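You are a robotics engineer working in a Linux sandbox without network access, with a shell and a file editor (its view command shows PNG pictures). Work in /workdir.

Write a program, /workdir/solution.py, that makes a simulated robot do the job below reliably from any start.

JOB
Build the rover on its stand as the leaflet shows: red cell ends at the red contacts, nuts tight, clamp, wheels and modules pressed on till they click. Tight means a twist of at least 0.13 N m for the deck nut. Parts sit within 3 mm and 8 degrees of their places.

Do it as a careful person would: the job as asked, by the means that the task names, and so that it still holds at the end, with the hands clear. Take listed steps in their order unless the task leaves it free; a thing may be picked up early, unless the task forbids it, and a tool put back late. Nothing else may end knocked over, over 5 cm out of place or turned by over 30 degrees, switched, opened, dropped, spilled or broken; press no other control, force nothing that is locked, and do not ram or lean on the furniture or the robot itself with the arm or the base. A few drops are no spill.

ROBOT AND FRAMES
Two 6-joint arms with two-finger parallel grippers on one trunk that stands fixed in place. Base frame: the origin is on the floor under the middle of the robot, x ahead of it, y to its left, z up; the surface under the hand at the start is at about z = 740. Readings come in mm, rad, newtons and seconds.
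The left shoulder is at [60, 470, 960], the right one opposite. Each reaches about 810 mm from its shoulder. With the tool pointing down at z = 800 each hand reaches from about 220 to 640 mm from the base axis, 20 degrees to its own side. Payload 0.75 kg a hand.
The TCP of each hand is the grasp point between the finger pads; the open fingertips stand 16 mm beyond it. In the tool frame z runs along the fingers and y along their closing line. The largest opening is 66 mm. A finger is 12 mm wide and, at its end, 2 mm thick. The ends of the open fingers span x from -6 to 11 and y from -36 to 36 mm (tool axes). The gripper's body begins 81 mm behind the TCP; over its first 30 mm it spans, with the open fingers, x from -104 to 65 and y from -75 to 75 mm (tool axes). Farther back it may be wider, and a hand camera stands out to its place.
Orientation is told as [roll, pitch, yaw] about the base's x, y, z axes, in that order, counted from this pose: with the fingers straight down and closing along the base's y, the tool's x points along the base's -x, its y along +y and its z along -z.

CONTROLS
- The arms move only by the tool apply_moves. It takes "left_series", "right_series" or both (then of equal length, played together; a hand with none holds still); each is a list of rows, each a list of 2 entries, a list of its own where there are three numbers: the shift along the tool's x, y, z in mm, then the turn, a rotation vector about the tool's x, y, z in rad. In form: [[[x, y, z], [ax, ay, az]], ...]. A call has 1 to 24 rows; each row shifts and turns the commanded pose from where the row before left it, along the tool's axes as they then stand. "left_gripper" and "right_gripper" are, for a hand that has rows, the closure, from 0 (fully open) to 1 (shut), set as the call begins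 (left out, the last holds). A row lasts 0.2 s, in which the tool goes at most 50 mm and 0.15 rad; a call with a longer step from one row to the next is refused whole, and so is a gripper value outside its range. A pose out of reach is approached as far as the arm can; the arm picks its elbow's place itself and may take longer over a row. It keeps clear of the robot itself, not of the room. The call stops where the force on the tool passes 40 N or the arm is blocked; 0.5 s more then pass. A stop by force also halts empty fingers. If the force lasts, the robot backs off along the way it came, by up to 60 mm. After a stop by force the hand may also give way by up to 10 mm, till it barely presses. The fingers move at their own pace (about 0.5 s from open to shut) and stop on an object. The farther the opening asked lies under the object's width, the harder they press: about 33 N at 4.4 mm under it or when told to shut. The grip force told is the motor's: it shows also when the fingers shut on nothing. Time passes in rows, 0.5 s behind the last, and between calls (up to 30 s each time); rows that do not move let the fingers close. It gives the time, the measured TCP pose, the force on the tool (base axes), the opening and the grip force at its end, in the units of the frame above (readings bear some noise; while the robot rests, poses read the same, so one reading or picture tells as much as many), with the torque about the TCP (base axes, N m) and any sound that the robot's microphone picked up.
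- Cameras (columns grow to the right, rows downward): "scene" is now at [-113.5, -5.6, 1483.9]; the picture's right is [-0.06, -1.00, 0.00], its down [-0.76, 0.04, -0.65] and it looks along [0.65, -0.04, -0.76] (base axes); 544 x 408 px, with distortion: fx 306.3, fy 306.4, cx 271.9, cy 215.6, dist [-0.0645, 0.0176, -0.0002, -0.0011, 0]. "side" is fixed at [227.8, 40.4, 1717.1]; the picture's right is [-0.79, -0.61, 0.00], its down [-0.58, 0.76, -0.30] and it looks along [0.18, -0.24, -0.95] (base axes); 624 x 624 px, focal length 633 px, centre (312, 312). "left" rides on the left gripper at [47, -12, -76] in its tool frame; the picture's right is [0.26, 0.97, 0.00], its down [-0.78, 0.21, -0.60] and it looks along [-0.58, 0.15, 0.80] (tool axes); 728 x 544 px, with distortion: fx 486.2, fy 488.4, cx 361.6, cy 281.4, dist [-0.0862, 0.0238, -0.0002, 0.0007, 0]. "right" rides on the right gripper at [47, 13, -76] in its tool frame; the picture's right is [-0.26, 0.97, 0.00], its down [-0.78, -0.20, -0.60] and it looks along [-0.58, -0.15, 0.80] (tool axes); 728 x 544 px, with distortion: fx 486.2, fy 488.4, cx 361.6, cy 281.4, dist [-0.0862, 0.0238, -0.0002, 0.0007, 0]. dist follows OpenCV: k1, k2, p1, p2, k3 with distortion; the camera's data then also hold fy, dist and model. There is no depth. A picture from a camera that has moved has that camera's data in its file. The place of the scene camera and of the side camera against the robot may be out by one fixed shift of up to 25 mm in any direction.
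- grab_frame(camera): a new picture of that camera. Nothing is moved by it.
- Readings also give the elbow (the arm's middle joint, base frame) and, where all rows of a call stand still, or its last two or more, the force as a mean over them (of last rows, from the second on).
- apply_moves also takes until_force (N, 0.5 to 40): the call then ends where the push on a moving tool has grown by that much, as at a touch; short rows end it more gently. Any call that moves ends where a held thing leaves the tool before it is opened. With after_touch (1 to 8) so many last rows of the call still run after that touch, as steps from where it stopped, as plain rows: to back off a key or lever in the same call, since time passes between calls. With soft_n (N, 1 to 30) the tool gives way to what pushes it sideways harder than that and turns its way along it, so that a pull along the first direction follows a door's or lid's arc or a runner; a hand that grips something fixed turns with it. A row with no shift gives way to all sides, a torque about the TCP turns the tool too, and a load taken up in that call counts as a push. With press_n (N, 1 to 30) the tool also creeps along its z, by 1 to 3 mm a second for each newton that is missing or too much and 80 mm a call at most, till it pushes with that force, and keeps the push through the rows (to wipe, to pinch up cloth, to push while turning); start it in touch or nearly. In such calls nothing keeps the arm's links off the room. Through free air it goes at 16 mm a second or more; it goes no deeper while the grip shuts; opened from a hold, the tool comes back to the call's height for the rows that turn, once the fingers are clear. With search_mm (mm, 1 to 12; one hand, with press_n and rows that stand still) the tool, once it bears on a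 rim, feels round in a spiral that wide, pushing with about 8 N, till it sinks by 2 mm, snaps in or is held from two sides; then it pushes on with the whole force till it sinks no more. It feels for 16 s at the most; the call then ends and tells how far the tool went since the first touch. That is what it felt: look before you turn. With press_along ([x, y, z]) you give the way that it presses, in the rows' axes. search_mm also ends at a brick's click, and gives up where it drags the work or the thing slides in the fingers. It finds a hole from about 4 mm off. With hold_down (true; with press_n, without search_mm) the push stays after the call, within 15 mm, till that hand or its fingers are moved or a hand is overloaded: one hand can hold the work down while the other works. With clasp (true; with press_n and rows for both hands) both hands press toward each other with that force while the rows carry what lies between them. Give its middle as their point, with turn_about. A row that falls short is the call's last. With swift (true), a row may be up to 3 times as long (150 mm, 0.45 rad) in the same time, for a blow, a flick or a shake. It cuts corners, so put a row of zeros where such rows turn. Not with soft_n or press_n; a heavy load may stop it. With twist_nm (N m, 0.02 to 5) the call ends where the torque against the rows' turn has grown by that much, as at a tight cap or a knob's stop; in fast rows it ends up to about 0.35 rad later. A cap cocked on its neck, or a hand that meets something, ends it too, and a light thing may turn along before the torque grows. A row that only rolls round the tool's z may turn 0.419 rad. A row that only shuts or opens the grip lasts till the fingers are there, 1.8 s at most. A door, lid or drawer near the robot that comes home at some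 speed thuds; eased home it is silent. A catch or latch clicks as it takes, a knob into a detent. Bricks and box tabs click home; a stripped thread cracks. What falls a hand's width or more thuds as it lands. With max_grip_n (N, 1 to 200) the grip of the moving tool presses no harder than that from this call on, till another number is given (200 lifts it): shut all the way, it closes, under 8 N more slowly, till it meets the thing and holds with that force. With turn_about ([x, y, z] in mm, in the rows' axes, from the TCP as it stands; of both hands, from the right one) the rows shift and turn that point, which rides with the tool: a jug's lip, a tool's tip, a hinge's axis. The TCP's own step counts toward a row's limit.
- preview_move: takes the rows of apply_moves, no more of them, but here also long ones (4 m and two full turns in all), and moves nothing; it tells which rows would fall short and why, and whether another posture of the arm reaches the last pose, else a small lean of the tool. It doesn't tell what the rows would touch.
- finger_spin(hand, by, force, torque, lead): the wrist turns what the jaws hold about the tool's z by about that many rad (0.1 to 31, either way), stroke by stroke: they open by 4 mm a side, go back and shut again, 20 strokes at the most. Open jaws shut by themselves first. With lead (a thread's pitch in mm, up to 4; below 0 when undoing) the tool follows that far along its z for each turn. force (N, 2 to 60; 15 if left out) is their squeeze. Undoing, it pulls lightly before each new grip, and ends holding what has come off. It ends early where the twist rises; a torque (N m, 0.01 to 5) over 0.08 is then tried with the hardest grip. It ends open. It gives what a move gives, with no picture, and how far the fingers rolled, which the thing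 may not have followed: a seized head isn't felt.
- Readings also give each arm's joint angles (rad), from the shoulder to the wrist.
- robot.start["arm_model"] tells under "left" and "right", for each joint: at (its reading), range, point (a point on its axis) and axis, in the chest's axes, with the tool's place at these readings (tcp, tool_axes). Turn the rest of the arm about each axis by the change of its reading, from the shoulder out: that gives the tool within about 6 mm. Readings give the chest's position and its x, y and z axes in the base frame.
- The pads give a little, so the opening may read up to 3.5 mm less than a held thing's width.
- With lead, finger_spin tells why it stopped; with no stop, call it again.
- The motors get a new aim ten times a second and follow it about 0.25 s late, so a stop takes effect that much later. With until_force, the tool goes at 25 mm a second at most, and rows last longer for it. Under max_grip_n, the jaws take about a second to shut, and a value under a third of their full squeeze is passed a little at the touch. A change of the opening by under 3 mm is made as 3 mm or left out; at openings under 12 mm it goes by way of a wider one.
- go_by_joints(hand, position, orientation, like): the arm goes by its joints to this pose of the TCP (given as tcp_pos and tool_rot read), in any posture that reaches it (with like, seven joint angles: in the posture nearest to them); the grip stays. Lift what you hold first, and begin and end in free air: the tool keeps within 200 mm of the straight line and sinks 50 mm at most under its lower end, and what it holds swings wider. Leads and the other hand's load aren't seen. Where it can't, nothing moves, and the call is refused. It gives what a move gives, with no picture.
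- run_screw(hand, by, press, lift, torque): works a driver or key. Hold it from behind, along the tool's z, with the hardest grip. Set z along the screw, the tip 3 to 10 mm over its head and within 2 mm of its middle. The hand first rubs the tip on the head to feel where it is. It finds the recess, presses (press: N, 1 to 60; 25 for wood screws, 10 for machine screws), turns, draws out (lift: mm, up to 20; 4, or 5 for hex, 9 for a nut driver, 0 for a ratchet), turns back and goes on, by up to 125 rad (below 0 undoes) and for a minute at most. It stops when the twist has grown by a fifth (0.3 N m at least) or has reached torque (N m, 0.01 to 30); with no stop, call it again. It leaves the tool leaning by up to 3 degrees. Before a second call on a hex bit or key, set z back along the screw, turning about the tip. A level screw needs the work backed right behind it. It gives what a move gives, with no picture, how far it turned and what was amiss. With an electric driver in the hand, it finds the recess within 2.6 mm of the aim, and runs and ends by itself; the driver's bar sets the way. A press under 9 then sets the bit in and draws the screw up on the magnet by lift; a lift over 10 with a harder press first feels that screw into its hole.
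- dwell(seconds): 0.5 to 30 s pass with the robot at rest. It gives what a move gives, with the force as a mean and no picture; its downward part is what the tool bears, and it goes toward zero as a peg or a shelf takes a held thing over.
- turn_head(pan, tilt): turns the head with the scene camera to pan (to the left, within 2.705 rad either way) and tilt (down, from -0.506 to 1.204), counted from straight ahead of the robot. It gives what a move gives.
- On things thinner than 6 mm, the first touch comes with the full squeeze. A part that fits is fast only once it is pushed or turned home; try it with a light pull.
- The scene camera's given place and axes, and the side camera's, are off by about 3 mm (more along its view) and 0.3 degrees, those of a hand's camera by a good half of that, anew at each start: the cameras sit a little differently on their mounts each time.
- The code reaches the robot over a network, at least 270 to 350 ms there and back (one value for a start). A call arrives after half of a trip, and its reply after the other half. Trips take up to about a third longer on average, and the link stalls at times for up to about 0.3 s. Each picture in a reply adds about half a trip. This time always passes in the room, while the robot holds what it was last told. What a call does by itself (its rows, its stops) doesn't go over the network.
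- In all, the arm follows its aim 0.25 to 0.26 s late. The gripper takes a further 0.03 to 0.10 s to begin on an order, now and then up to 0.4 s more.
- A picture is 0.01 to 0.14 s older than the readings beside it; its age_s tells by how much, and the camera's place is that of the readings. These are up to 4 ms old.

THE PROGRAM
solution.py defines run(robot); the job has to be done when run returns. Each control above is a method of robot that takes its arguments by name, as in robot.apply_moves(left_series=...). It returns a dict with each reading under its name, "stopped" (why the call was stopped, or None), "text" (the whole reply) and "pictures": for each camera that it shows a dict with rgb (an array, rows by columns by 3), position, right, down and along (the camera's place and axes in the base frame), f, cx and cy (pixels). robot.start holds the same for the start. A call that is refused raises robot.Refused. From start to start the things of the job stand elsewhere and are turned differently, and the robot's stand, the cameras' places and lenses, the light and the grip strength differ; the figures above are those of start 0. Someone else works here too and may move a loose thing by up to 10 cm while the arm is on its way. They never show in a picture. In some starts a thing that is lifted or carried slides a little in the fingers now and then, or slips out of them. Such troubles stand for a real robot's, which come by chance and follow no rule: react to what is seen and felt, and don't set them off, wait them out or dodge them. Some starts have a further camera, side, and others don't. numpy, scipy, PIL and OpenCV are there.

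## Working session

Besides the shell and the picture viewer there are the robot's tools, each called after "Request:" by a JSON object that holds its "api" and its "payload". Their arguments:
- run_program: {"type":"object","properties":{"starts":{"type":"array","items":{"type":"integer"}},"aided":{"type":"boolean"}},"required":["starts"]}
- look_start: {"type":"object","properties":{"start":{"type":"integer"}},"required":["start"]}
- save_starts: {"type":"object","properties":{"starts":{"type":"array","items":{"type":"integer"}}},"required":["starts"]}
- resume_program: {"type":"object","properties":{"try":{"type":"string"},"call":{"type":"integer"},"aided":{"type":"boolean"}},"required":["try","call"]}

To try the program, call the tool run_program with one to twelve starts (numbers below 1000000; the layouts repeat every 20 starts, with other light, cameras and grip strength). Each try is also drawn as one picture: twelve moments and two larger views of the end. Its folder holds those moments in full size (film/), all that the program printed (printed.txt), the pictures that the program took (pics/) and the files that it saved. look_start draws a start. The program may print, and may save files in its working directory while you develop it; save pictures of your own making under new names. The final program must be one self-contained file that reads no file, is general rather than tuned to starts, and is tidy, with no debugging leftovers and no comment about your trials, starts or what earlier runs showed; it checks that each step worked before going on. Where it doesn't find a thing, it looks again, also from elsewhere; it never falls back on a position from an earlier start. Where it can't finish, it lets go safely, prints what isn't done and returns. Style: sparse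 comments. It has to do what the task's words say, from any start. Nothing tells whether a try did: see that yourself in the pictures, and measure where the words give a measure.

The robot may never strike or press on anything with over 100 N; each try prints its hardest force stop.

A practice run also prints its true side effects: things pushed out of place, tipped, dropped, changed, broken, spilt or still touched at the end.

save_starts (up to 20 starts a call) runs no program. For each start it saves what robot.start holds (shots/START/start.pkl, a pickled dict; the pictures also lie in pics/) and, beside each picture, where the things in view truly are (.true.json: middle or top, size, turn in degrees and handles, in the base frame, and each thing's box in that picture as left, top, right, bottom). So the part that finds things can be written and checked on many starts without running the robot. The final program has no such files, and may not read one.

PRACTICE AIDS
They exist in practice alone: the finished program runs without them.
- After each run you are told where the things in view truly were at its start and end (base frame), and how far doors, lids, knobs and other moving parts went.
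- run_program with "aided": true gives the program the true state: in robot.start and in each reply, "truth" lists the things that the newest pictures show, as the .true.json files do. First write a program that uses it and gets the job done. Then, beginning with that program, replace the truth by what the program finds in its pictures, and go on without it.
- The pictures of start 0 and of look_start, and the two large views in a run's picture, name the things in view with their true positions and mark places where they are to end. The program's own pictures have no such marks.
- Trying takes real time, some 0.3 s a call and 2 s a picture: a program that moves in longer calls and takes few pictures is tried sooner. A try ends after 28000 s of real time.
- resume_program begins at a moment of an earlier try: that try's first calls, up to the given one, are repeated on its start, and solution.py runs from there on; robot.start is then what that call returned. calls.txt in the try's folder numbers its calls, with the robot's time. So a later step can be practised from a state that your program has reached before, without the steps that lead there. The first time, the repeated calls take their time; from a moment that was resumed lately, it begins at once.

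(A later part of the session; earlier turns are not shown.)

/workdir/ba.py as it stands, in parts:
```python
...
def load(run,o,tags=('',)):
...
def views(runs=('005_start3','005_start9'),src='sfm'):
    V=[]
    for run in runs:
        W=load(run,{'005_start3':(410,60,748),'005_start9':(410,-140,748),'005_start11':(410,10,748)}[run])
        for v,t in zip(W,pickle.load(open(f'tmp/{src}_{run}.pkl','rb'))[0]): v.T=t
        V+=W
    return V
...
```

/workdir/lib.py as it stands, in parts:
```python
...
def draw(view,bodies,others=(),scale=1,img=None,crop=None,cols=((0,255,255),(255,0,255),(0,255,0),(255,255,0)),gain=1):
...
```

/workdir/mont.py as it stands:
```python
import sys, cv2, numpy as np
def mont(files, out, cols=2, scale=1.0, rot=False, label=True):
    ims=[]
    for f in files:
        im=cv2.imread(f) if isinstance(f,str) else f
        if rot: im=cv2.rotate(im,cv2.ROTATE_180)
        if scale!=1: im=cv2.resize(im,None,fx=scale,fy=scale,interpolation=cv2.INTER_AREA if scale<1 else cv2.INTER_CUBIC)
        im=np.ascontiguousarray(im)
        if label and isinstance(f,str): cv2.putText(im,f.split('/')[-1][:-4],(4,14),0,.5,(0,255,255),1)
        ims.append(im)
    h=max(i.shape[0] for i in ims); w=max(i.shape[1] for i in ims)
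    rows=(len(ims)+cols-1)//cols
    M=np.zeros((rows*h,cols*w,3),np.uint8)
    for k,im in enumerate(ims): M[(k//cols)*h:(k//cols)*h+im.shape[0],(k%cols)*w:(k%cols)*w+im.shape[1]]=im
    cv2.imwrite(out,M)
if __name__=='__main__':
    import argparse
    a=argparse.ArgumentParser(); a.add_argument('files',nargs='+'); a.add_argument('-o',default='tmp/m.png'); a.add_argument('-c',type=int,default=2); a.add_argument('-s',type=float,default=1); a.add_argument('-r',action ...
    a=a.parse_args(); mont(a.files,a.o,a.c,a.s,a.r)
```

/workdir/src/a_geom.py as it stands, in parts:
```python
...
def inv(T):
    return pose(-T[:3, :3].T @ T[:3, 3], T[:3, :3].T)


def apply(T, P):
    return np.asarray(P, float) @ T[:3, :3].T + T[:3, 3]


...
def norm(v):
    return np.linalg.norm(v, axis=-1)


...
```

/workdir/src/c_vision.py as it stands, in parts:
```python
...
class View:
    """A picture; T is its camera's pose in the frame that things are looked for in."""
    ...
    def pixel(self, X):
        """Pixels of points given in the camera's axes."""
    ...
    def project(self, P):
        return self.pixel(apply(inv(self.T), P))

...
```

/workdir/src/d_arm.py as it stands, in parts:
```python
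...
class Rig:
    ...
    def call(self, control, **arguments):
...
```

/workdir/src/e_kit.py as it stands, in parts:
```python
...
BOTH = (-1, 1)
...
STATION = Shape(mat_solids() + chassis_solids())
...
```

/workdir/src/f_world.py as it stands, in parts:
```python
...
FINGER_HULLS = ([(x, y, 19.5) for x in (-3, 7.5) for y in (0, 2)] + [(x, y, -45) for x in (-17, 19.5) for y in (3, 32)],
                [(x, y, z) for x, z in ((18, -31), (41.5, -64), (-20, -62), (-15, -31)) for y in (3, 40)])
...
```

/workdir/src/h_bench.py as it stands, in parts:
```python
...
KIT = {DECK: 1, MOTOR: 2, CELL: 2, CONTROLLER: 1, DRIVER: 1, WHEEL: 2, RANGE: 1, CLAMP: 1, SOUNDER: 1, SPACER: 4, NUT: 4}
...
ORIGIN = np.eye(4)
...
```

```bash
cd /workdir && cat src/g_plan.py src/i_work.py
```

```text
# ---------------------------------------------------------------- planning

PAD_X = 3.3
FINGER = np.array([[-81, -20, 20, 16, 36], [-60, -26, 33, 6, 29], [-45, -22, 27, 4.5, 24], [0, -7.5, 13.7, 0, 7.8],
                   [16, -2.4, 9, 0, 2]])
PALM = [((-21, 21), (-76, 76), (-112, -79)), ((-36, 32), (-36, 36), (-150, -104)), ((45, 65), (-23, 23), (-92, -73)),
        ((-114, -62), (-23, 23), (-143, -102)), ((-32, 32), (-32, 32), (-235, -150))]
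DEPTHS = {6: 0., 10: .1, 13: .6, 15: 1.6}
HEADROOM = np.array([0, 1.2, 3, 4, 6, 12])
REGRASP = 4.


def spaced(low, high, pitch):
    return np.linspace(low, high, int(np.ceil((high - low) / pitch)) + 1)


@lru_cache(maxsize=None)
def gripper(inner, outer):
    """Points on the gripper while it opens from one width to another, and the relief layer that each is tried on."""
    rows = []
    for z in (16, 13, 10, 6, 2, -2, -7, -12, -20, -28, -36, -45, -53, -60, -70, -80):
        x0, x1, y0, y1 = (np.interp(z, FINGER[:, 0], column) for column in FINGER.T[1:])
        rows += [(x, side * y, z, 1 if z > -15 else 3) for x in spaced(x0, x1, 3.2 if z > -15 else 11)
                 for y in (y0 + inner / 2, y1 + outer / 2) for side in BOTH]
    for spans in PALM:
        P = np.array(list(itertools.product(*[spaced(*s, 22) for s in spans])))
        rows += [(*p, 4) for p in P[((P == P.min(0)) | (P == P.max(0))).sum(1) > 1]]
    rows = np.array(rows, np.float32)
    return rows[:, :3], rows[:, 3].astype(int)


def carried(tools, P):
    return P @ tools[:, :3, :3].transpose(0, 2, 1).astype(np.float32) + tools[:, None, :3, 3].astype(np.float32)


def crowding(relief, tools, inner, outer, roomy=0):
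    """How deep the gripper, with its margins, dips into things at each tool pose; negative where it is clear."""
    P, layer = gripper(round(inner), round(outer))
    dips = [np.zeros(0)]
    for first in range(0, len(tools), 500):
        X = carried(tools[first:first + 500], P)
        dips.append((relief.under(X, layer + roomy) + HEADROOM[layer + roomy] - X[..., 2]).max(1))
    return np.concatenate(dips)


def strain(hand, tools):
    """How awkward tool poses are for an arm; infinite out of its reach."""
    q, far = hand.arm.joints(inv(hand.base) @ tools)
    q = q - hand.bend(hand.arm.q)
    margin = np.minimum(q - LOW, HIGH - q)
    bent = q[:, 2] - CRANK
    cost = 1.5 * (np.maximum(.95 - bent, 0) / .4) ** 2 + .6 * (np.maximum(1 - margin / .25, 0) ** 2).sum(1)
    return np.where((margin.min(1) > .03) & (bent > .45) & (far > 250), cost, np.inf)


def sight(hand, tools):
    """The line from the camera to the fingertips."""
    return tools[..., :3, :3] @ unit(10 * EZ - hand.mount[:3, 3])


class Grasps:
    """All the ways to hold a kind of part: tool poses in its frame."""

    def __init__(self, kind):
        scene, rows = Scene([(kind.shape, np.eye(4))]), []
        for n, (middle, closing, width) in enumerate(kind.pinches):
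            tried = [(swing(EY, closing) @ rz(flip) @ ry(a), depth)
                     for flip in (0, PI) for a in np.arange(36) * PI / 18 for depth in DEPTHS]
            poses = np.array([pose(middle - R @ [PAD_X, 0, depth], R) for R, depth in tried])
            P, layer = gripper(round(width + 2), round(width + 6))
            gaps = [scene.distance(X, 5.) - 1.5 * (layer - 1) - .3 for X in carried(poses, P).astype(float)]
            rows += [(T, n, width, DEPTHS[depth]) for T, gap, (_, depth) in zip(poses, gaps, tried) if gap.min() > 0]
        self.poses, self.pinch, self.width, self.cost = (np.array(c) for c in zip(*rows))
        self.kind = kind

    def costs(self, hand, T, relief=None, lift=30 * EZ):
        """The cost of each grasp on a part at T, and the like pose of the part that it is least for.

        Without a relief the part is taken to lie in the open.
        """
        alike = self.kind.alike(T)
        a, g = np.nonzero(alike[:, 2, :3] @ self.poses[:, :3, 2].T < -.42)
        tools = alike[a] @ self.poses[g]
        cost = strain(hand, tools)
        keep = cost < np.inf
        a, g, tools, cost = a[keep], g[keep], tools[keep], cost[keep]
        raised = tools.copy()
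        raised[:, :3, 3] += lift
        cost = np.maximum(cost, .6 * strain(hand, raised)) + .5 * np.arccos(-tools[:, 2, 2].clip(-1, 1)) ** 2
        cost += np.arccos(-sight(hand, tools)[:, 2].clip(-1, 1)) ** 2 + 1.5 * tools[:, 2, 1] ** 2
        for width in np.unique(self.width[g]):
            k = np.flatnonzero((self.width[g] == width) & (cost < np.inf))
            if relief is None:
                P, layer = gripper(round(width), round(width + 6))
                rim = np.union1d(ConvexHull(P).vertices, np.flatnonzero(P[:, 2] == 16))
                low = (tools[k, 2, :3] @ P[rim].T + tools[k, 2, 3:] - HEADROOM[layer[rim]]).min(1)
                cost[k[low < apply(T, self.kind.shape.hull)[:, 2].min()]] = np.inf
            else:
                clear = crowding(relief, tools[k], width, width + 5) < 0
                cost[k[~clear]] = np.inf
                cost[k[clear]] += np.clip(crowding(relief, tools[k[clear]], width, width + 9, 1) / 4, 0, 1)
        table = np.full((len(alike), len(self.poses)), np.inf)
        table[a, g] = cost
        return table.min(0), alike[table.argmin(0)]


grasps_of = lru_cache(maxsize=None)(Grasps)


def parking_spots(relief, kind, hands, most=7):
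    """Level, empty spots, well apart, that are handy for both arms."""
    P = np.array([(x, y, 0.) for x in np.arange(-185, 150, 8) for y in np.arange(-400, 401, 8)])
    ring = np.array([(r * np.cos(a), r * np.sin(a), 0) for r in spaced(0, kind.size * .9, 6) for a in np.arange(24) * PI / 12])
    P[:, 2] = relief.under(P)
    level = (P[:, 2] < .5) & (P[:, 0] - kind.size > AREA[0, 0] + 15)
    for layer in (0, 2):
        level &= np.abs(relief.under(P[:, None] + ring, layer) - P[:, 2:]).max(1) < .5
    P = P[level]
    cost = np.max([norm(P - apply(h.base, h.arm.shoulder)) for h in hands], 0) - 3 * P[:, 2]
    cost += relief.under(P[:, None] + ring * (1 + 25 / kind.size), 3).max(1) * 2
    spots = []
    while len(spots) < most and (cost < np.inf).any():
        spots.append(P[cost.argmin()])
        cost = np.where(norm(P - spots[-1]) < 50 + 12 * len(spots), np.inf, cost)
    return spots


def plan_carry(hands, relief, kind, start, goal, lift, dislike=None):
    """The first move of the cheapest chain of grasps that takes a part to its goal.

    Gives the hand, the grasp's number, the part's pose now and after the move, and whether that is the goal.
    """
    grasps = grasps_of(kind)

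    def row(T, *more):
        costs, poses = zip(*[grasps.costs(hand, T, *more) for hand in hands])
        return np.concatenate(costs), np.concatenate(poses)
    own = np.tile(grasps.cost, len(hands))
    (first, starts), (last, goals) = row(start, relief), row(goal, relief, lift)
    first = first + own + (0 if dislike is None else dislike)
    if not min(first.min(), last.min()) < np.inf or max(first.min(), last.min()) == np.inf:
        raise Trouble(f'no grasp reaches the {kind.name}' + ("'s place" if first.min() < np.inf else ''))
    stops, fees = [], []
    if (first + last).min() > first.min() + last.min() + REGRASP + 1:
        for spot, (n, rest) in itertools.product(parking_spots(relief, kind, hands), enumerate(kind.rests)):
            for yaw in np.arange(1 if kind.round and abs(rest[2]) > .99 else 18) * PI / 9:
                stops.append(relief.dropped(kind.shape, pose(spot, rz(yaw) @ swing(rest, EZ))))
                fees.append(REGRASP + .7 * n)
    table, checked = np.array([row(T)[0] for T in stops]).reshape(len(stops), len(own)), {}
    while True:
        onward, stop_for, next_grasp = last, np.full(len(own), -1), None
        for _ in range(3 * bool(stops)):
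            next_grasp = (table + own + onward).argmin(1)
            through = table + ((table + own + onward).min(1) + fees)[:, None]
            stop_for = np.where(through.min(0) < last, through.argmin(0), -1)
            onward = np.minimum(through.min(0), last)
        k = (first + onward).argmin()
        if (first + onward)[k] == np.inf:
            raise Trouble(f'no way to bring the {kind.name} to its place')
        chain = [stop_for[k]]
        while chain[-1] >= 0 and len(chain) < 4:
            chain.append(stop_for[next_grasp[chain[-1]]])
        fresh = [s for s in chain if s >= 0 and s not in checked]
        if not fresh:
            break
        for s in fresh:
            table[s], checked[s] = row(stops[s], relief)
    hand, g = divmod(k, len(grasps.poses))
    plan_carry.note = (first + onward)[k], len(chain) - 1
    return hands[hand], g, starts[k], goals[k] if chain[0] < 0 else checked[chain[0]][k], chain[0] < 0


LOOKS = np.array([rz(lean) @ ry(tilt) @ rz(roll - lean) @ DOWN for tilt in np.arange(5) * .22
                  for lean in np.arange(16 if tilt else 1) * PI / 8 for roll in np.arange(12) * PI / 6])


def plan_look(hands, relief, point, distance, along=-EZ):
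    """The hand and the tool pose that show a point best from a distance."""
    options = []
    for hand in hands:
        tools = np.tile(np.eye(4), (len(LOOKS), 1, 1))
        aim = apply(hand.mount, np.array([0, .07, 1]) * distance)
        tools[:, :3, :3], tools[:, :3, 3] = LOOKS, point - LOOKS @ aim
        cost = strain(hand, tools) + 5 * np.arccos((LOOKS @ hand.mount[:3, 2] @ unit(along)).clip(-1, 1)) ** 2
        cost += .15 * np.abs(hand.arm.joints(inv(hand.base) @ tools)[0] - hand.arm.q).max(1)
        k = np.flatnonzero(cost < np.inf)
        cost[k[crowding(relief, tools[k], WIDEST, WIDEST, 1) > -15]] = np.inf
        options.append((cost.min(), hand, tools[cost.argmin()]))
    cost, hand, tool = min(options, key=lambda o: o[0])
    if cost == np.inf:
        raise Trouble('no pose to look from')
    return hand, tool


def plan_route(hand, relief, goal):
    """Joint angles to pass on the way to a tool pose, clear of everything."""
    def raised(T, height):
        inward = unit((apply(hand.base, hand.arm.shoulder) - T[:3, 3]) * [1, 1, 0])
        tools = np.array([shifted(T, height * EZ + pull * inward) for pull in (0, .3 * height, .7 * height, height)])
        return [hand.joints(T) for T in tools[strain(hand, tools) < np.inf][:1]] if height else []

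    def dip(path):
        q = np.vstack([np.linspace(a, b, 2 + int(np.abs(b - a) @ LEVER / 18)) for a, b in zip(path, path[1:])])
        tools = np.array([hand.tool(k) for k in q])
        dips = crowding(relief, tools, hand.arm.width, hand.arm.width, 1)
        if hand.load:
            X = carried(tools, apply(hand.grip, hand.load.kind.shape.points[::4]))
            dips = np.maximum(dips, (relief.under(X, 2) - X[..., 2]).max(1))
        from_ends = [norm(tools[:, :3, 3] - tools[k, :3, 3]) + 60 * norm(q - q[k]) for k in (0, -1)]
        allowed = np.max([np.maximum(dips[k] + 1.5 - .25 * d, -14) for k, d in zip((0, -1), from_ends)], 0)
        return (dips - allowed).max()
    here, end, tried = hand.tool(), hand.joints(goal), []
    for up, down in sorted(itertools.product((0, 35, 80, 150), repeat=2), key=sum):
        path = [*raised(here, up), *raised(goal, down), end]
        tried.append((dip([hand.arm.q, *path]), path))
        if tried[-1][0] < 0:
            return path
    for via in (hand.idle, (hand.idle + end) / 2):
        path = [*raised(here, 80), via, *raised(goal, 80), end]
        tried.append((dip([hand.arm.q, *path]), path))
    depth, path = min(tried, key=lambda t: t[0])
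    if depth > 10:
        raise Trouble('no clear way for the arm')
    return path


# ---------------------------------------------------------------- picking and placing

class Moved(Trouble):
    """A part is not where it was taken to be."""


class Seat:
    """A part's place on its host (None: the chassis).

    It comes in against `way`; `entry` mm before its place its `tip` may first touch. `push` sends it home.
    """

    def __init__(self, name, kind, T, entry, tip, push=3., clicks=False, way=EZ, host=None):
        self.name, self.kind, self.T, self.entry, self.tip = name, kind, T, entry, tip
        self.push, self.clicks, self.way, self.host = push, clicks, way, host
        self.part = None


class Worker(Bench):
    def __init__(self, rig):
        super().__init__(rig)
        self.chassis = ORIGIN

    def goal(self, seat):
        return (seat.host.part.T if seat.host else self.chassis) @ seat.T

    def steer(self, hand, tool, point=(0, 0, 10), way=EZ, levers=(15, 15), free=True):
        """One small move toward a tool pose; errors along a way count less."""
        along = np.outer(way @ hand.base[:3, :3], way @ hand.base[:3, :3])
        across = np.eye(3) - along
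        hand.arm.nudge(hand.joints(tool), point, block_diag(across + .4 * along, levers[0] * across + levers[1] * along), free)

    def glide(self, hand, tool, pace=12., free=True):
        """A straight move at an easy pace."""
        here, before = hand.tool(), hand.arm.q
        parts = np.linspace(0, 1, 2 + int(norm(tool[:3, 3] - here[:3, 3]) / 15))[1:]
        hand.arm.slide([hand.joints(blend(here, tool, f)) for f in parts], pace)
        if free:
            hand.arm.learn(before, True)

    def opening(self, part, tool, width):
        """A wide opening that still clears the things around."""
        relief = self.relief(part)
        for gap in (16, 12, 9, 7):
            if crowding(relief, tool[None], width, min(width + gap + 1, WIDEST))[0] < 0:
                return min(width + gap, WIDEST)
        return width + 5

    def back_off(self, hand, distance=45.):
        here = hand.tool()
        for lean in (0, .5, 1):
            tool = shifted(here, unit(-here[:3, 2] + lean * EZ) * distance)
            if strain(hand, tool[None])[0] < np.inf:
                return self.glide(hand, tool, 15., False)
        self.glide(hand, here @ pose([0, 0, -15]), free=False)

    def lose(self, part, views=()):
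        """Forgets where a part is and looks for it."""
        self.parts.remove(part)
        self.search_near(part.kind, part.T[:3, 3], views)
        raise Moved(f'the {part.kind.name} had moved')

    def pick(self, hand, part, g):
        grasps, arm = grasps_of(part.kind), hand.arm
        G, width, planned = grasps.poses[g], grasps.width[g], part.T
        self.use(hand)
        if arm.width < WIDEST - 3:
            arm.open_to(WIDEST, 1)
        for back in (part.kind.girth / 4 + 65, 32):
            tool = part.T @ G @ pose([0, 0, -back])
            if back > 40:
                self.go(hand, tool if strain(hand, tool[None])[0] < np.inf else part.T @ G @ pose([0, 0, -40]))
            else:
                if crowding(self.relief(part), tool[None], WIDEST, WIDEST, 1)[0] > -2:
                    arm.open_to(width + 16, 1)
                self.glide(hand, tool, 20.)
            view = self.look(hand)
            if not self.review(part, view):
                self.back_off(hand)
                self.lose(part, [view])
            distance, turn = part.kind.off(part.T, planned)
            if distance > 6 or turn > .15:
                self.back_off(hand, 25)
                raise Moved(f'the {part.kind.name} lay otherwise')
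        tool = part.T @ G
        if crowding(self.relief(part), tool[None], width, width + 4)[0] > 1.5:
            raise Moved(f'no room round the {part.kind.name}')
        arm.open_to(self.opening(part, tool, width), 1)
        self.glide(hand, tool @ pose([0, 0, -13]))
        for back in (8, 3.5, 0, 0, 0):
            miss = change(hand.tool(), tool)
            if back or norm(miss[:3]) > .9:
                self.steer(hand, tool @ pose([0, 0, -back]), way=tool[:3, 2])
        note('at grasp', change(hand.tool(), tool), arm.force)
        arm.open_to(0, 4, max_grip_n=200)
        note('width', arm.width, width)
        if not width - 5 < arm.width < width + 2:
            arm.open_to(width + 10)
            self.back_off(hand)
            part.views = []
            raise Moved(f'the {part.kind.name} was not caught')
        self.take_up(hand, part, grasps.pinch[g])
        self.glide(hand, shifted(hand.tool(), EZ * max(25, self.relief().under(part.T[:3, 3], 3) + 12)), 8., False)

    def take_up(self, hand, part, pinch):
        """Notes how a part sits in the hand, squared and centred by the fingers."""
        middle, closing, width = part.kind.pinches[pinch]
        grip = inv(hand.tool()) @ part.T
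        R, centre = grip[:3, :3], apply(grip, middle)
        across = EY - R[:, 2] * R[1, 2] if part.kind.round or part.kind is DECK else R @ closing * np.sign(R[1] @ closing)
        R = swing(across, EY) @ R
        hand.load, hand.pinch = part, (centre * [1, 0, 1], width)
        hand.grip = hand.first_grip = pose(centre * [1, 0, 1] - R @ middle, R)

    def feel_load(self, hand, view):
        """Finds in a view how the held part sits."""
        part, tool = hand.load, hand.tool()
        if not hand.pinch[1] - 6 < hand.arm.width:
            raise Stopped(f'the {part.kind.name} has left the fingers')
        others = self.finder.fixed + self.bodies(part)
        A = adjoint(inv(hand.first_grip) @ pose(hand.pinch[0]))
        firm, slid = (Fit(part.kind.shape, tool @ hand.first_grip, A @ cov @ A.T, [view], others)
                      for cov in (spread([.5, .9, .5], [.006, .012, .006]), spread([3, 1, 3], [.03, .12, .03])))
        note('load', firm.count, '%.2f %.2f' % (firm.share, slid.share), *[np.linalg.solve(A, change(tool @ hand.first_grip, f.T)) * [1, 1, 1, 1e3, 1e3, 1e3] for f in (firm, slid)])
        if slid.score > 1.12 * firm.score + 3:
            firm, hand.first_grip = slid, inv(tool) @ slid.T
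        hand.grip = inv(tool) @ firm.T

    def sense(self, hand, seat):
        """One look at the host and at the held part."""
        view = self.look(hand)
        if seat and seat.host:
            host = seat.host.part
            fit = Fit(host.kind.shape, host.T, world_spread(host.T, [.6, .6, .2], [.003, .003, .006]), [view],
                      self.finder.fixed + self.bodies(host))
            note('host', fit.count, '%.2f' % fit.share, change(host.T, fit.T))
            host.T = fit.T if fit.share > .3 else host.T
        elif seat:
            fit = Fit(CHASSIS, self.chassis, spread([.4, .4, .1], [.001, .001, .003]), [view], self.bodies() + [(MAT, ORIGIN)])
            note('chassis', fit.count, '%.2f' % fit.share, change(ORIGIN, fit.T))
            self.chassis = fit.T if fit.share > .3 else self.chassis
        if hand.load:
            self.feel_load(hand, view)
        return view

    def release(self, hand):
        part, arm, width = hand.load, hand.arm, hand.pinch[1]
        part.T, part.views, hand.load = hand.held, [], None
        arm.send([arm.order_for(arm.q)], 4.)
        arm.open_to(self.opening(part, hand.tool(), width - 2))
        self.back_off(hand, 40 + part.kind.girth / 4)
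        arm.open_to(WIDEST, 1)

    def set_down(self, hand, T):
        """Lays the held part on the table, to take it anew."""
        part = hand.load
        self.go(hand, shifted(T, 28 * EZ) @ inv(hand.grip), 35.)
        self.sense(hand, None)
        tool = T @ inv(hand.grip)
        self.glide(hand, shifted(tool, 8 * EZ))
        for height in (4, 1, -1.5):
            self.steer(hand, shifted(tool, height * EZ), free=height > 2)
        self.release(hand)
        view = self.look(hand)
        part.merit = 0
        if not self.review(part, view):
            self.lose(part, [view])

    def over(self, hand, seat, height, aside=0.):
        """The tool pose that holds the part over its seat."""
        goal = seat.kind.nearest(self.goal(seat), self.planned)
        return shifted(goal, seat.way * height + aside) @ inv(hand.grip)

    def tip(self, hand, seat):
        """The held part's tip in the tool's frame, its height over its place, and how far aside it is."""
        goal = seat.kind.nearest(self.goal(seat), hand.held)
        tip = -seat.tip * seat.way @ goal[:3, :3]
        off = apply(hand.held, tip) - apply(goal, tip)
        return apply(hand.grip, tip), off @ seat.way, off - seat.way * (off @ seat.way)

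    def line_up(self, hand, seat, height, aside=0., free=True):
        size = seat.kind.size
        self.steer(hand, self.over(hand, seat, height, aside), self.tip(hand, seat)[0], seat.way,
                   (.6 * size, 3 if seat.kind.round else size), free)

    def push(self, hand, seat, force, advance=1.5, aside=None, drag=0.):
        """Pushes the held part toward its place, and if told so draws it aside."""
        tip, height, off = self.tip(hand, seat)
        shift = np.zeros(3) if aside is None else aside - off
        tool = self.over(hand, seat, height - advance, off + shift)
        wrench = (drag * unit(shift) - force * seat.way) @ hand.base[:3, :3]
        hand.arm.send([hand.arm.pushing(hand.joints(tool), tip, wrench)], 3.)
        note('  push %.1f' % force, '%.2f' % self.tip(hand, seat)[1], self.tip(hand, seat)[2], hand.arm.force, self.rig.sounds[-1:])
        return self.tip(hand, seat)[1]

    def insert(self, hand, seat):
        self.go(hand, self.over(hand, seat, seat.entry + 24), 35.)
        self.sense(hand, seat)
        self.glide(hand, self.over(hand, seat, seat.entry + 10))
        self.line_up(hand, seat, seat.entry + 6.5)
        self.sense(hand, seat)
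        for height in (4, 1.7, -.5, -3):
            self.line_up(hand, seat, seat.entry + height, free=height > 1)
            note('  in %.1f' % (seat.entry + height), '%.2f' % self.tip(hand, seat)[1], self.tip(hand, seat)[2], hand.arm.force)
        u = unit(np.cross(seat.way, EX))
        v = np.cross(seat.way, u)
        inside = max(seat.entry - 2.2, 1)
        for k in range(16):
            if self.tip(hand, seat)[1] < inside:
                break
            if k == 6:
                self.sense(hand, seat)
            self.push(hand, seat, 2., .8, (u * np.cos(2.4 * k) + v * np.sin(2.4 * k)) * .4 * np.sqrt(k), 1.)
        height, force = self.tip(hand, seat)[1], 0.
        if height < inside:
            if height > 8:
                self.glide(hand, self.over(hand, seat, 4), 6., False)
            for _ in range(12):
                before, height = height, self.push(hand, seat, force)
                if before - height < .8:
                    if force >= seat.push:
                        break
                    force = min(force + max(2, seat.push / 5), seat.push)
        self.sense(hand, seat)
        note('seated', self.tip(hand, seat)[1:])
        self.release(hand)

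    def inspect(self, hand, seat, part):
        """Whether a part that was let go lies in its seat."""
        view, kind = self.sense(hand, seat), part.kind
        goal = kind.nearest(self.goal(seat), part.T)
        others = self.finder.fixed + self.bodies(part)
        fits = [Fit(kind.shape, T, world_spread(T, shift, turn), [view], others)
                for T, shift, turn in ((goal, [.5, .5, .3], .01), (part.T, 2., .06))]
        note('inspect', *[(f.count, round(f.share, 2), change(goal, f.T) * [1, 1, 1, 1e3, 1e3, 1e3]) for f in fits])
        fit = fits[int(fits[1].score > 1.1 * fits[0].score + 3)]
        part.T = fit.T
        distance, turn = kind.off(fit.T, goal)
        return fit.share > .3 and distance < 1.8 and turn < .09

    def bring(self, seat):
        """Moves a part for a seat one step on; True once it has been put in."""
        goal = self.goal(seat)
        parts = sorted([p for p in self.parts if p.kind is seat.kind and not p.seat],
                       key=lambda p: norm(p.T[:3, 3] - goal[:3, 3]))
        part = parts[0]
        hand, g, part.T, place, final = plan_carry(self.hands, self.relief(part), part.kind, part.T, goal,
                                                   seat.way * (seat.entry + 24))
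        G = grasps_of(part.kind).poses[g]
        note('plan', seat.name, hand.arm.name, final, plan_carry.note, (part.T @ G)[:3, 2], (place @ G)[:3, 2], place[:3, 3], G[:3, 3])
        self.pick(hand, part, g)
        if not final:
            self.set_down(hand, place)
            return False
        self.planned = place
        self.insert(hand, seat)
        good = self.inspect(hand, seat, part)
        note('DONE' if good else 'FAILED', seat.name)
        seat.part, part.seat = part, seat
        return True


def seats():
    """The places of all parts, in the leaflet's order."""
    motors = [Seat('motor', MOTOR, pose([44.3, 40 * s, 35.1], rx(PI * (s > 0))), 13, 11, 4.) for s in BOTH]
    clamp = Seat('clamp', CLAMP, pose([44.2, 0, 51.1]), 6, 5, 25., True)
    wheels = [Seat('wheel', WHEEL, pose([44.3, 65 * s, 35], rx(s * PI / 2)), 10.5, 8, 20., True, s * EY) for s in BOTH]
    cells = [Seat('cell', CELL, pose([x, 0, 33.1], rx(-red * PI / 2)), 15, 9, 8.) for x, red in CELL_SEATS.items()]
    spacers = [Seat('spacer', SPACER, pose([*at, 41.1]), 45, 17, 2.) for at in STUDS]
    deck = Seat('deck', DECK, pose([0, 0, 60.1]), 11, 2, 4.)
    nuts = [Seat('nut', NUT, pose([*at, 68.1]), 9, 8, 3.) for at in STUDS]
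    modules = [Seat(kind.name, kind, pose(at), entry, at[2], 25., True, host=deck) for kind, at, entry in (
        (CONTROLLER, (43.1, 0, 13.3), 4.2), (DRIVER, (-9, 33, 13.3), 4.2), (SOUNDER, (-8.9, -34, 11.5), 4.8), (RANGE, (-57, 0, 25), 5.3))]
    return [*motors, clamp, *wheels, *cells, *spacers, deck, *nuts, *modules]
```

```bash
cd /workdir && cat exp/dev.py exp/r1.py lib.py py build.py
```

```text
import os, pickle, time, traceback, json
np.set_printoptions(precision=2, suppress=True, linewidth=220)
_T0 = time.time(); _OUT = open('out.txt', 'w') if 'runs' in os.getcwd() else None; _N = [0, 0]
def note(*a): print('%3d' % _N[0], *a, file=_OUT, flush=True)
_NAMED = {k: v for k, v in globals().items() if isinstance(v, (Kind, Shape))}
_NAMED.update({k + '.shape': v.shape for k, v in _NAMED.items() if isinstance(v, Kind)})
class _P(pickle.Pickler):
    def persistent_id(self, o):
        if isinstance(o, _Spy): return 'robot'
        if isinstance(o, Finder): return 'finder'
        if isinstance(o, type) and o.__name__ in globals(): return 'class ' + o.__name__
        for k, v in _NAMED.items():
            if v is o: return k
class _U(pickle.Unpickler):
    def persistent_load(self, k):
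        if k == 'robot': return self.robot
        if k == 'finder': return Finder([(STATION, ORIGIN), (TABLE, ORIGIN), (STAND, ORIGIN)])
        return globals()[k[6:]] if k.startswith('class ') else _NAMED[k]
class _Spy:
    def __init__(self, robot): self.r = robot; self.start = robot.start; self.Refused = robot.Refused; self.truth = None
    def __getattr__(self, name):
        def f(**k):
            r = getattr(self.r, name)(**k); _N[0] += 1
            if name == 'grab_frame': self.truth = r.get('truth')
            elif r.get('stopped') or 'ound' in r['text'] or 'lick' in r['text']: note('  >>', name, r.get('stopped'), [l for l in r['text'].splitlines() if 'ound' in l or 'lick' in l or 'icrophone' in l])
            return r
        return f
def save(w, S, tag):
    w._relief = (None, None)
    with open('state_%s.pkl' % tag, 'wb') as f: _P(f).dump((w, S, _N[0]))
    note('== saved', tag, 'call', _N[0], 'real %.0f' % (time.time() - _T0), 'cpu %.0f' % time.process_time())
_look = Bench.look
def _logged(self, hand, first=False):
    v = _look(self, hand, first); f = v.__dict__.pop('fit')
    if f.share < .45: note('weak look', f.count, '%.2f' % f.share)
    v.call = _N[0]
    with open('views.log', 'ab') as o: pickle.dump(dict(call=_N[0], hand=hand.arm.name, T=v.T, tool=hand.tool(), width=hand.arm.width, load=hand.load and (hand.load.kind.name, hand.held), parts=[(p.kind.name, p.T, bool(p.seat)) for p in self.parts if p is not hand.load], truth=self.rig.robot.truth, base=hand.base, mount=hand.mount), o)
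    return v
Bench.look = _logged
def session(robot, cls):
    spy = _Spy(robot); cfg = json.load(open('/workdir/exp/cfg.json'))
    if cfg.get('resume'):
        u = _U(open('/workdir/runs/%s/state_%s.pkl' % tuple(cfg['resume']), 'rb')); u.robot = spy; w, S, _N[0] = u.load(); w.__class__ = cls
        for old, new in zip(S, seats()):
            for k in ('T', 'entry', 'tip', 'push', 'clicks'): setattr(old, k, getattr(new, k))
    else:
        w = cls(Rig(spy)); S = seats(); w.begin(); w.survey()
        for p in w.parts: note(p.kind.name, '%.2f' % p.merit, p.T[:3, 3], p.T[2, :3])
        note('missing', [k.name for k in w.missing()]); save(w, S, 's')
    return w, S, cfg
def run(robot):
    try:
        w, S, cfg = session(robot, Worker)
        for i in cfg['steps']:
            for attempt in range(6):
                try:
                    if w.bring(S[i]): break
                except Moved as e: note('MOVED', e)
            save(w, S, i)
    except Exception: note(traceback.format_exc())
import os
os.environ['OPENBLAS_NUM_THREADS']='1'
import glob,pickle,time,json,sys
for _f in sorted(glob.glob('/workdir/src/*.py')): exec(compile(open(_f).read(),_f,'exec'))
DEBUG=os.environ.get('DBG','').split(',')
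note=lambda *a:None
from mont import mont
np.set_printoptions(precision=2,suppress=True,linewidth=200)
def draw(view,bodies,others=(),scale=1,img=None,crop=None,cols=((0,255,255),(255,0,255),(0,255,0),(255,255,0)),gain=1):
    im=np.clip((view.rgb if img is None else img)[...,::-1]*gain,0,255).astype('u1')
    im=cv2.resize(im,None,fx=scale,fy=scale,interpolation=cv2.INTER_CUBIC)
    for i,(s,T) in enumerate(bodies):
        e=Edges(view,s,T,[b for j,b in enumerate(bodies) if j!=i]+list(others),3,most=5000,pitch=5./scale)
        for u in (e.uv+.5)*scale-.5: cv2.circle(im,(int(u[0]*16),int(u[1]*16)),9,cols[i%len(cols)],-1,cv2.LINE_AA,4)
    if crop is not None:
        c=(view.project(crop[0])*scale).astype(int); r=crop[1]
        im=cv2.getRectSubPix(im,(2*r,2*r),(float(c[0]),float(c[1])))
    return im
#!/bin/sh
rm -f /workdir/tmp/m.png
cd /workdir; PYTHONPATH=$PYTHONPATH:/workdir exec python3 "$@"
import glob,sys
def source(extra=()):
    return ''.join(open(f).read() for f in sorted(glob.glob('/workdir/src/*.py'))+list(extra))
if __name__=='__main__':
    open('/workdir/solution.py','w').write(source(sys.argv[1:]).rstrip()+'\n')
```

```bash
cd /workdir && python3 build.py exp/dev.py exp/r1.py && cat exp/cfg.json
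```

```text
{"steps":[0,1,2]}
```

Request:
{"api": "run_program", "payload": {"starts": [9], "aided": true}}

```text
start 9: the program ran to its end; ended at 182 s after 103 calls; force stops 0; side effects: none; picture: runs/016_start9/film.png
truly, at the start (base frame, mm): gear motor middle [396.0, 9.0, 759.0], turned 167.0 degrees; rover cell middle [476.0, 10.0, 757.0], turned 13.0 degrees; gear motor middle [396.0, -289.0, 759.0], turned 13.0 degrees; rover cell middle [516.0, 10.0, 757.0], turned -167.0 degrees; deck spacer middle [535.0, -352.0, 765.0], turned -50.0 degrees; deck spacer middle [421.0, -536.0, 757.0], turned 98.0 degrees; deck spacer middle [497.0, -356.0, 765.0], turned -162.0 degrees; deck spacer middle [398.0, -500.0, 757.0], turned -52.0 degrees; rover deck middle [433.0, 135.0, 772.0], turned -90.0 degrees; rover wheel middle [322.0, 2.0, 774.0], turned 69.0 degrees; rover wheel middle [322.0, -282.0, 774.0], turned 114.0 degrees; motor clamp middle [516.0, -281.0, 753.0], turned -49.0 degrees; deck nut middle [338.0, -389.0, 754.0], turned 6.0 degrees; deck nut middle [393.0, -408.0, 754.0], turned -38.0 degrees; deck nut middle [277.0, -333.0, 754.0], turned 11.0 degrees; deck nut middle [290.0, -409.0, 754.0], turned 85.0 degrees
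truly, at the end (base frame, mm): gear motor middle [396.0, 9.0, 759.0], turned 167.0 degrees; rover cell middle [476.0, 10.0, 757.0], turned 13.0 degrees; gear motor middle [439.0, -188.0, 783.0], turned 21.0 degrees; rover cell middle [516.0, 10.0, 757.0], turned -167.0 degrees; deck spacer middle [535.0, -352.0, 765.0], turned -50.0 degrees; deck spacer middle [421.0, -536.0, 757.0], turned 98.0 degrees; deck spacer middle [497.0, -356.0, 765.0], turned -162.0 degrees; deck spacer middle [398.0, -500.0, 757.0], turned -52.0 degrees; rover deck middle [433.0, 135.0, 772.0], turned -90.0 degrees; rover wheel middle [322.0, 2.0, 774.0], turned 68.0 degrees; rover wheel middle [322.0, -282.0, 774.0], turned 117.0 degrees; motor clamp middle [516.0, -281.0, 753.0], turned -49.0 degrees; deck nut middle [338.0, -389.0, 754.0], turned 6.0 degrees; deck nut middle [393.0, -408.0, 754.0], turned -38.0 degrees; deck nut middle [277.0, -333.0, 754.0], turned 11.0 degrees; deck nut middle [290.0, -409.0, 754.0], turned 85.0 degrees
```

```bash
cd /workdir && cat runs/016_start9/out.txt; head -20 runs/016_start9/calls.txt; tail -3 runs/016_start9/calls.txt
```

```text
 66 deck 0.72 [ 22.   275.44  14.37] [-0.  0.  1.]
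 66 motor 0.84 [   1.15 -140.18   10.03] [-0.01  0.    1.  ]
 66 motor 0.74 [  0.95 140.17  10.99] [-0.  0.  1.]
 66 cell 1.08 [ 65.14 150.15   9.04] [ 1. -0. -0.]
 66 cell 1.05 [105.18 150.12   9.  ] [ 1.  0. -0.]
 66 controller 0.82 [-102.2   332.23   13.3 ] [-0. -0.  1.]
 66 driver 0.90 [-126.17  179.29   13.27] [ 0. -0.  1.]
 66 wheel 0.68 [ -88.99 -142.15   25.05] [1. 0. 0.]
 66 wheel 0.60 [-88.97 142.29  25.21] [ 1. -0. -0.]
 66 range sensor 0.63 [ -64.76 -352.95   14.45] [ 0.97 -0.    0.25]
 66 clamp 1.03 [ 105.1  -141.06    4.97] [0. 0. 1.]
 66 sounder 0.51 [  91.2  -312.53   11.4 ] [-0. -0.  1.]
 66 spacer 1.05 [ 124.14 -212.06   16.99] [-0. -0.  1.]
 66 spacer 0.96 [  86.17 -216.22   16.95] [ 0. -0.  1.]
 66 spacer 0.70 [ -13.11 -360.4     9.01] [-0.  0.  1.]
 66 nut 0.95 [ -72.98 -249.35    7.99] [-0. -0.  1.]
 66 nut 0.88 [ -18.01 -268.36    7.99] [ 0. -0.  1.]
 66 nut 0.84 [-121.03 -269.3     8.01] [ 0. -0.  1.]
 66 nut 0.79 [-134.11 -193.28    7.95] [0. 0. 1.]
 66 spacer 0.38 [   9.57 -396.44    9.01] [ 0. -0.  1.]
 66 missing []
 66 == saved s call 66 real 58 cpu 16
 66 plan motor right True (np.float64(1.2302701030198961), 0) [ 0.17  0.   -0.99] [ 0.17 -0.   -0.98] [ 44.3 -40.   35.1] [-17.51   0.    19.73]
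 69 review motor True 0.34 [ 0.14 -0.03  0.85 -0.   -0.01 -0.  ]
 71 review motor True 0.67 [-0.31  0.14 -0.2   0.01  0.04  0.  ]
 78 at grasp [ 0.28  0.17 -1.14 -0.    0.01  0.  ] [ 0.  -0.2  1.3]
 79 width 18.9 19.8
 82 chassis 727 0.60 [ 0.02 -0.02  0.02  0.   -0.   -0.  ]
 82 load 112 0.24 0.25 [ 0.81  0.21 -0.11  0.52 -1.15 -1.2 ] [-0.61  0.3  -0.86 21.76 -5.33  0.39]
 85 chassis 796 0.56 [ 0.02 -0.02  0.01  0.   -0.   -0.  ]
 85 load 111 0.25 0.34 [ 0.85  0.2  -0.1   0.65 -0.65 -1.08] [   1.11    0.5    -3.49   37.76 -159.38  -10.21]
 86   in 17.0 17.92 [0.31 0.5  0.  ] [0.6 1.2 1.6]
 87   in 14.7 15.07 [0.13 0.72 0.  ] [0.4 0.4 1.3]
 88   in 12.5 13.10 [0.12 0.76 0.  ] [0.6 1.  1.7]
 89   in 10.0 10.85 [-0.03  0.54  0.  ] [-0.6 -0.1  1.4]
 90   push 2.0 7.56 [-0.43 -1.29  0.  ] [-2.8 -2.2  0. ] []
 91   push 0.0 6.75 [-0.3  -0.75  0.  ] [1.4 1.4 0.4] []
 92   push 0.0 3.55 [-0.46 -0.01  0.  ] [-1.2 -1.1 -0.2] []
 93   push 0.0 1.48 [-0.41 -0.07  0.  ] [0.7 0.3 2.3] []
 94   push 0.0 1.18 [-0.43  0.02  0.  ] [-0.7  0.1  3.6] []
 95   push 2.0 1.08 [0.41 0.62 0.  ] [-0.1 -1.   8. ] []
 96   push 4.0 -0.06 [0.86 0.57 0.  ] [-4.7 -4.5 10. ] []
 97   push 4.0 -0.24 [0.97 0.59 0.  ] [-0.6 -1.6 14.1] []
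 98 chassis 710 0.50 [ 0.02 -0.    0.03  0.   -0.   -0.  ]
 98 load 94 0.35 0.49 [ 0.3   0.18 -0.08  0.7  -0.15 -0.27] [ 0.43  0.17  0.67 33.92 54.62  4.4 ]
 98 seated (np.float64(-0.08084396499593538), array([2.69, 1.07, 0.  ]))
103 chassis 900 0.61 [-0.01 -0.01  0.   -0.   -0.   -0.  ]
103 inspect (140, np.float64(0.58), array([ 0.57,  0.24,  0.13,  1.21,  7.83, -0.35])) (116, np.float64(0.66), array([ 0.47,  0.43,  0.7 , 28.74, 22.37,  0.83]))
103 DONE motor
103 == saved 0 call 103 real 82 cpu 19
103 Traceback (most recent call last):
  File "solution.py", line 1916, in run
    if w.bring(S[i]): break
       ~~~~~~~^^^^^^
  File "solution.py", line 1830, in bring
    hand, g, part.T, place, final = plan_carry(self.hands, self.relief(part), part.kind, part.T, goal,
                                    ~~~~~~~~~~^^^^^^^^^^^^^^^^^^^^^^^^^^^^^^^^^^^^^^^^^^^^^^^^^^^^^^^^
                                               seat.way * (seat.entry + 24))
                                               ^^^^^^^^^^^^^^^^^^^^^^^^^^^^^
  File "solution.py", line 1346, in plan_carry
    raise Trouble(f'no way to bring the {kind.name} to its place')
<run_path>.Trouble: no way to bring the motor to its place

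1 1.3 s go_by_joints
2 4.7 s apply_moves
3 5.8 s go_by_joints
4 8.0 s apply_moves
5 9.6 s turn_head
6 9.9 s grab_frame
7 14.6 s apply_moves
8 14.9 s grab_frame
9 19.9 s apply_moves
10 22.2 s apply_moves
11 22.5 s grab_frame
12 25.2 s apply_moves
13 25.5 s grab_frame
14 28.4 s apply_moves
15 28.7 s grab_frame
16 31.0 s apply_moves
17 31.3 s grab_frame
18 35.0 s apply_moves
19 35.4 s grab_frame
20 37.9 s apply_moves
101 180.0 s apply_moves
102 181.3 s apply_moves
103 181.6 s grab_frame
```

```bash
cd /workdir && ls runs/016_start9/pics | tail -8; cat > show.py <<'EOF'
"""show.py RUN call... [-z zoom] [-r radius] [-n (no overlay too)] [-a at kind]"""
from lib import *
import argparse
KINDS={k.name:k for k in KIT}
def logs(run):
    d=glob.glob('/workdir/runs/%s*'%run)[0]; out={}
    with open(d+'/views.log','rb') as f:
        while True:
            try: r=pickle.load(f)
            except EOFError: break
            out[r['call']]=r
    pics=sorted(p for p in glob.glob(d+'/pics/*.png') if not os.path.basename(p).startswith('000') and ('left' in p or 'right' in p))
    for r,p in zip(out.values(),pics[-len(out):]): r['pic']=p
    return out
def view_of(r):
    j=json.load(open(r['pic'][:-4]+'.json')); j['rgb']=cv2.imread(r['pic'])[...,::-1]
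    v=View(j); v.T=r['T']; v.raw=j['rgb']
    for hull, side in itertools.product(FINGER_HULLS, BOTH):
        P = (np.array(hull) + [0, r['width'] / 2, 0]) * [1, side, 1]
        P = (P[:, None, None] + (P[:, None] - P[:, None, None]) * np.linspace(0, 1, 8)[:, None]).reshape(-1, 3)
        o = cv2.convexHull(np.clip(v.pixel(apply(inv(r['mount']), P)), -9000, 9000).astype(np.int32))
        cv2.fillConvexPoly(v.free, o, 0); cv2.polylines(v.free, [o], True, 0, 14)
    return v
def bodies_of(r): return [(KINDS[n].shape,T) for n,T,_ in r['parts']]
if __name__=='__main__':
    a=argparse.ArgumentParser(); a.add_argument('run'); a.add_argument('calls',type=int,nargs='+'); a.add_argument('-z',type=float,default=1); a.add_argument('-r',type=int,default=0)
    a.add_argument('-n',action='store_true'); a.add_argument('-p',action='store_true'); a.add_argument('-c',type=int,default=2); a.add_argument('-g',type=float,default=1); a.add_argument('-a',type=float,nargs=3); a=a.parse_args()
    L=logs(a.run); ims=[]
    for c in a.calls:
        r=L[c]; v=view_of(r); B=[(STATION,ORIGIN)]+([(KINDS[r['load'][0]].shape,r['load'][1])] if r['load'] else [])
        B+=[b for b in bodies_of(r) if norm(v.project(b[1][:3,3])-v.middle)<600 and apply(inv(v.T),b[1][:3,3])[2]>30]
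        crop=(np.array(a.a) if a.a else apply(r['tool'],[3,0,12]),a.r) if a.r else None
        if a.n or a.p: ims.append(draw(v,[],scale=a.z,img=v.raw,crop=crop,gain=a.g))
        if not a.p: ims.append(draw(v,B,scale=a.z,img=v.raw,crop=crop,gain=a.g,cols=[(0,255,255),(255,0,255) if r['load'] else (0,255,0)]+[(0,255,0)]*30))
    mont(ims,'/workdir/tmp/m.png',a.c,1)
EOF
./py show.py 016 71 82 85 103
```

```text
102_right.json
102_right.png
106_right.json
106_right.png
120_right.json
120_right.png
126_right.json
126_right.png
```

View /workdir/tmp/m.png

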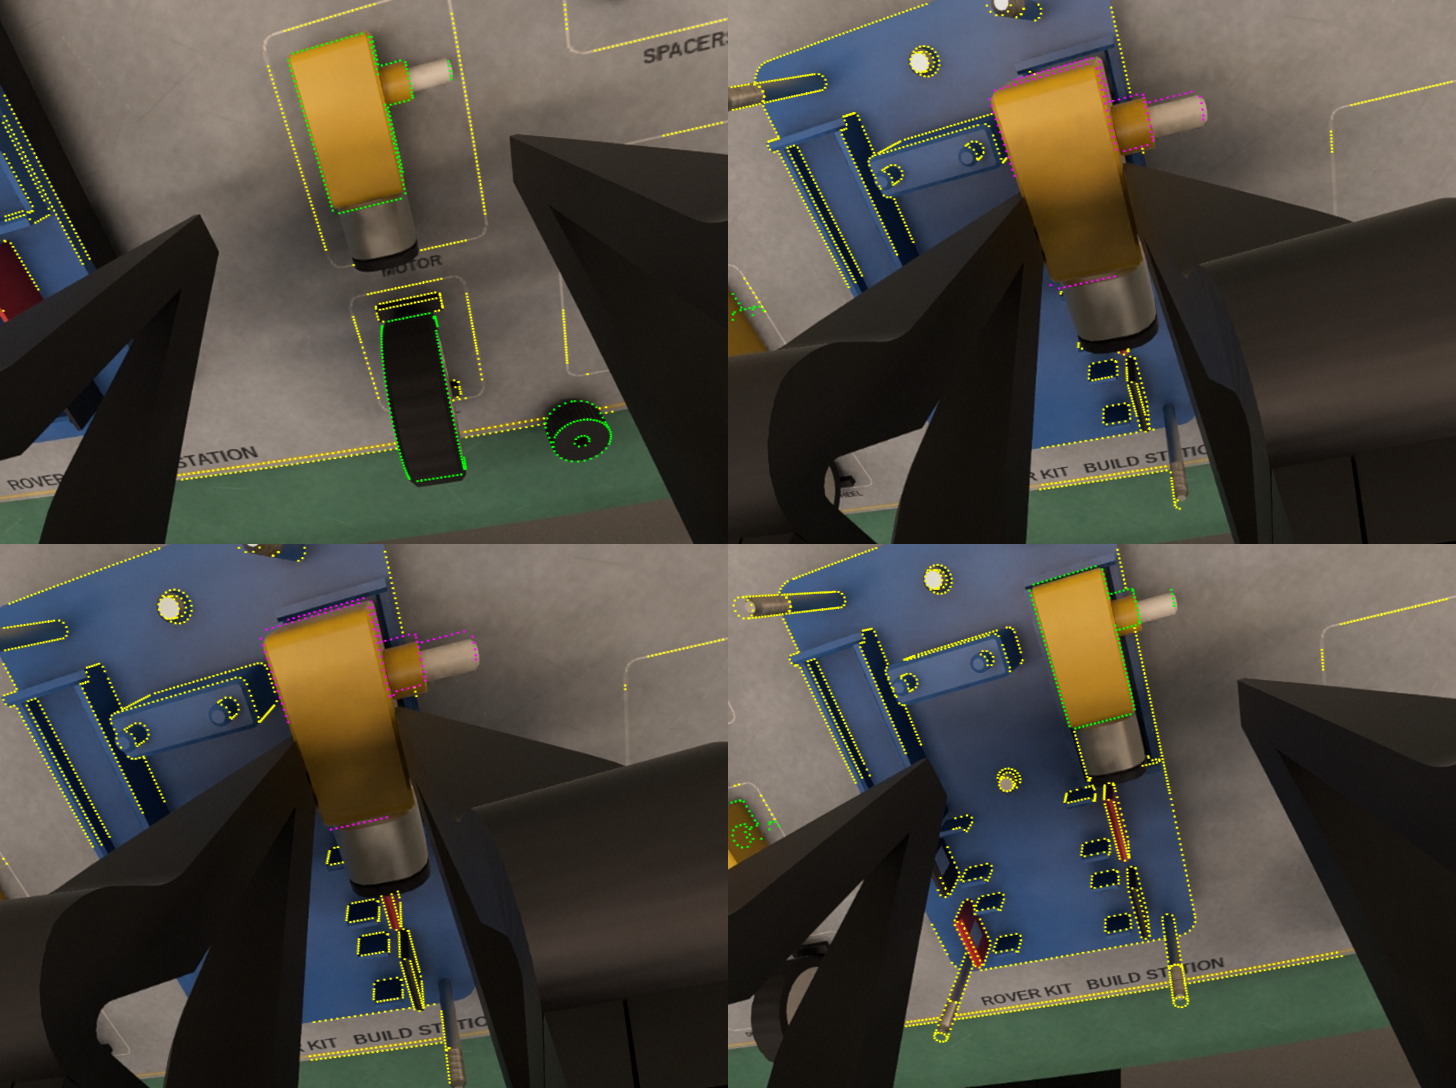

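```bash
cd /workdir && ./py show.py 016 82 98 -z 2 -r 340 -n -g 1.3
```

```text
(no output)
```

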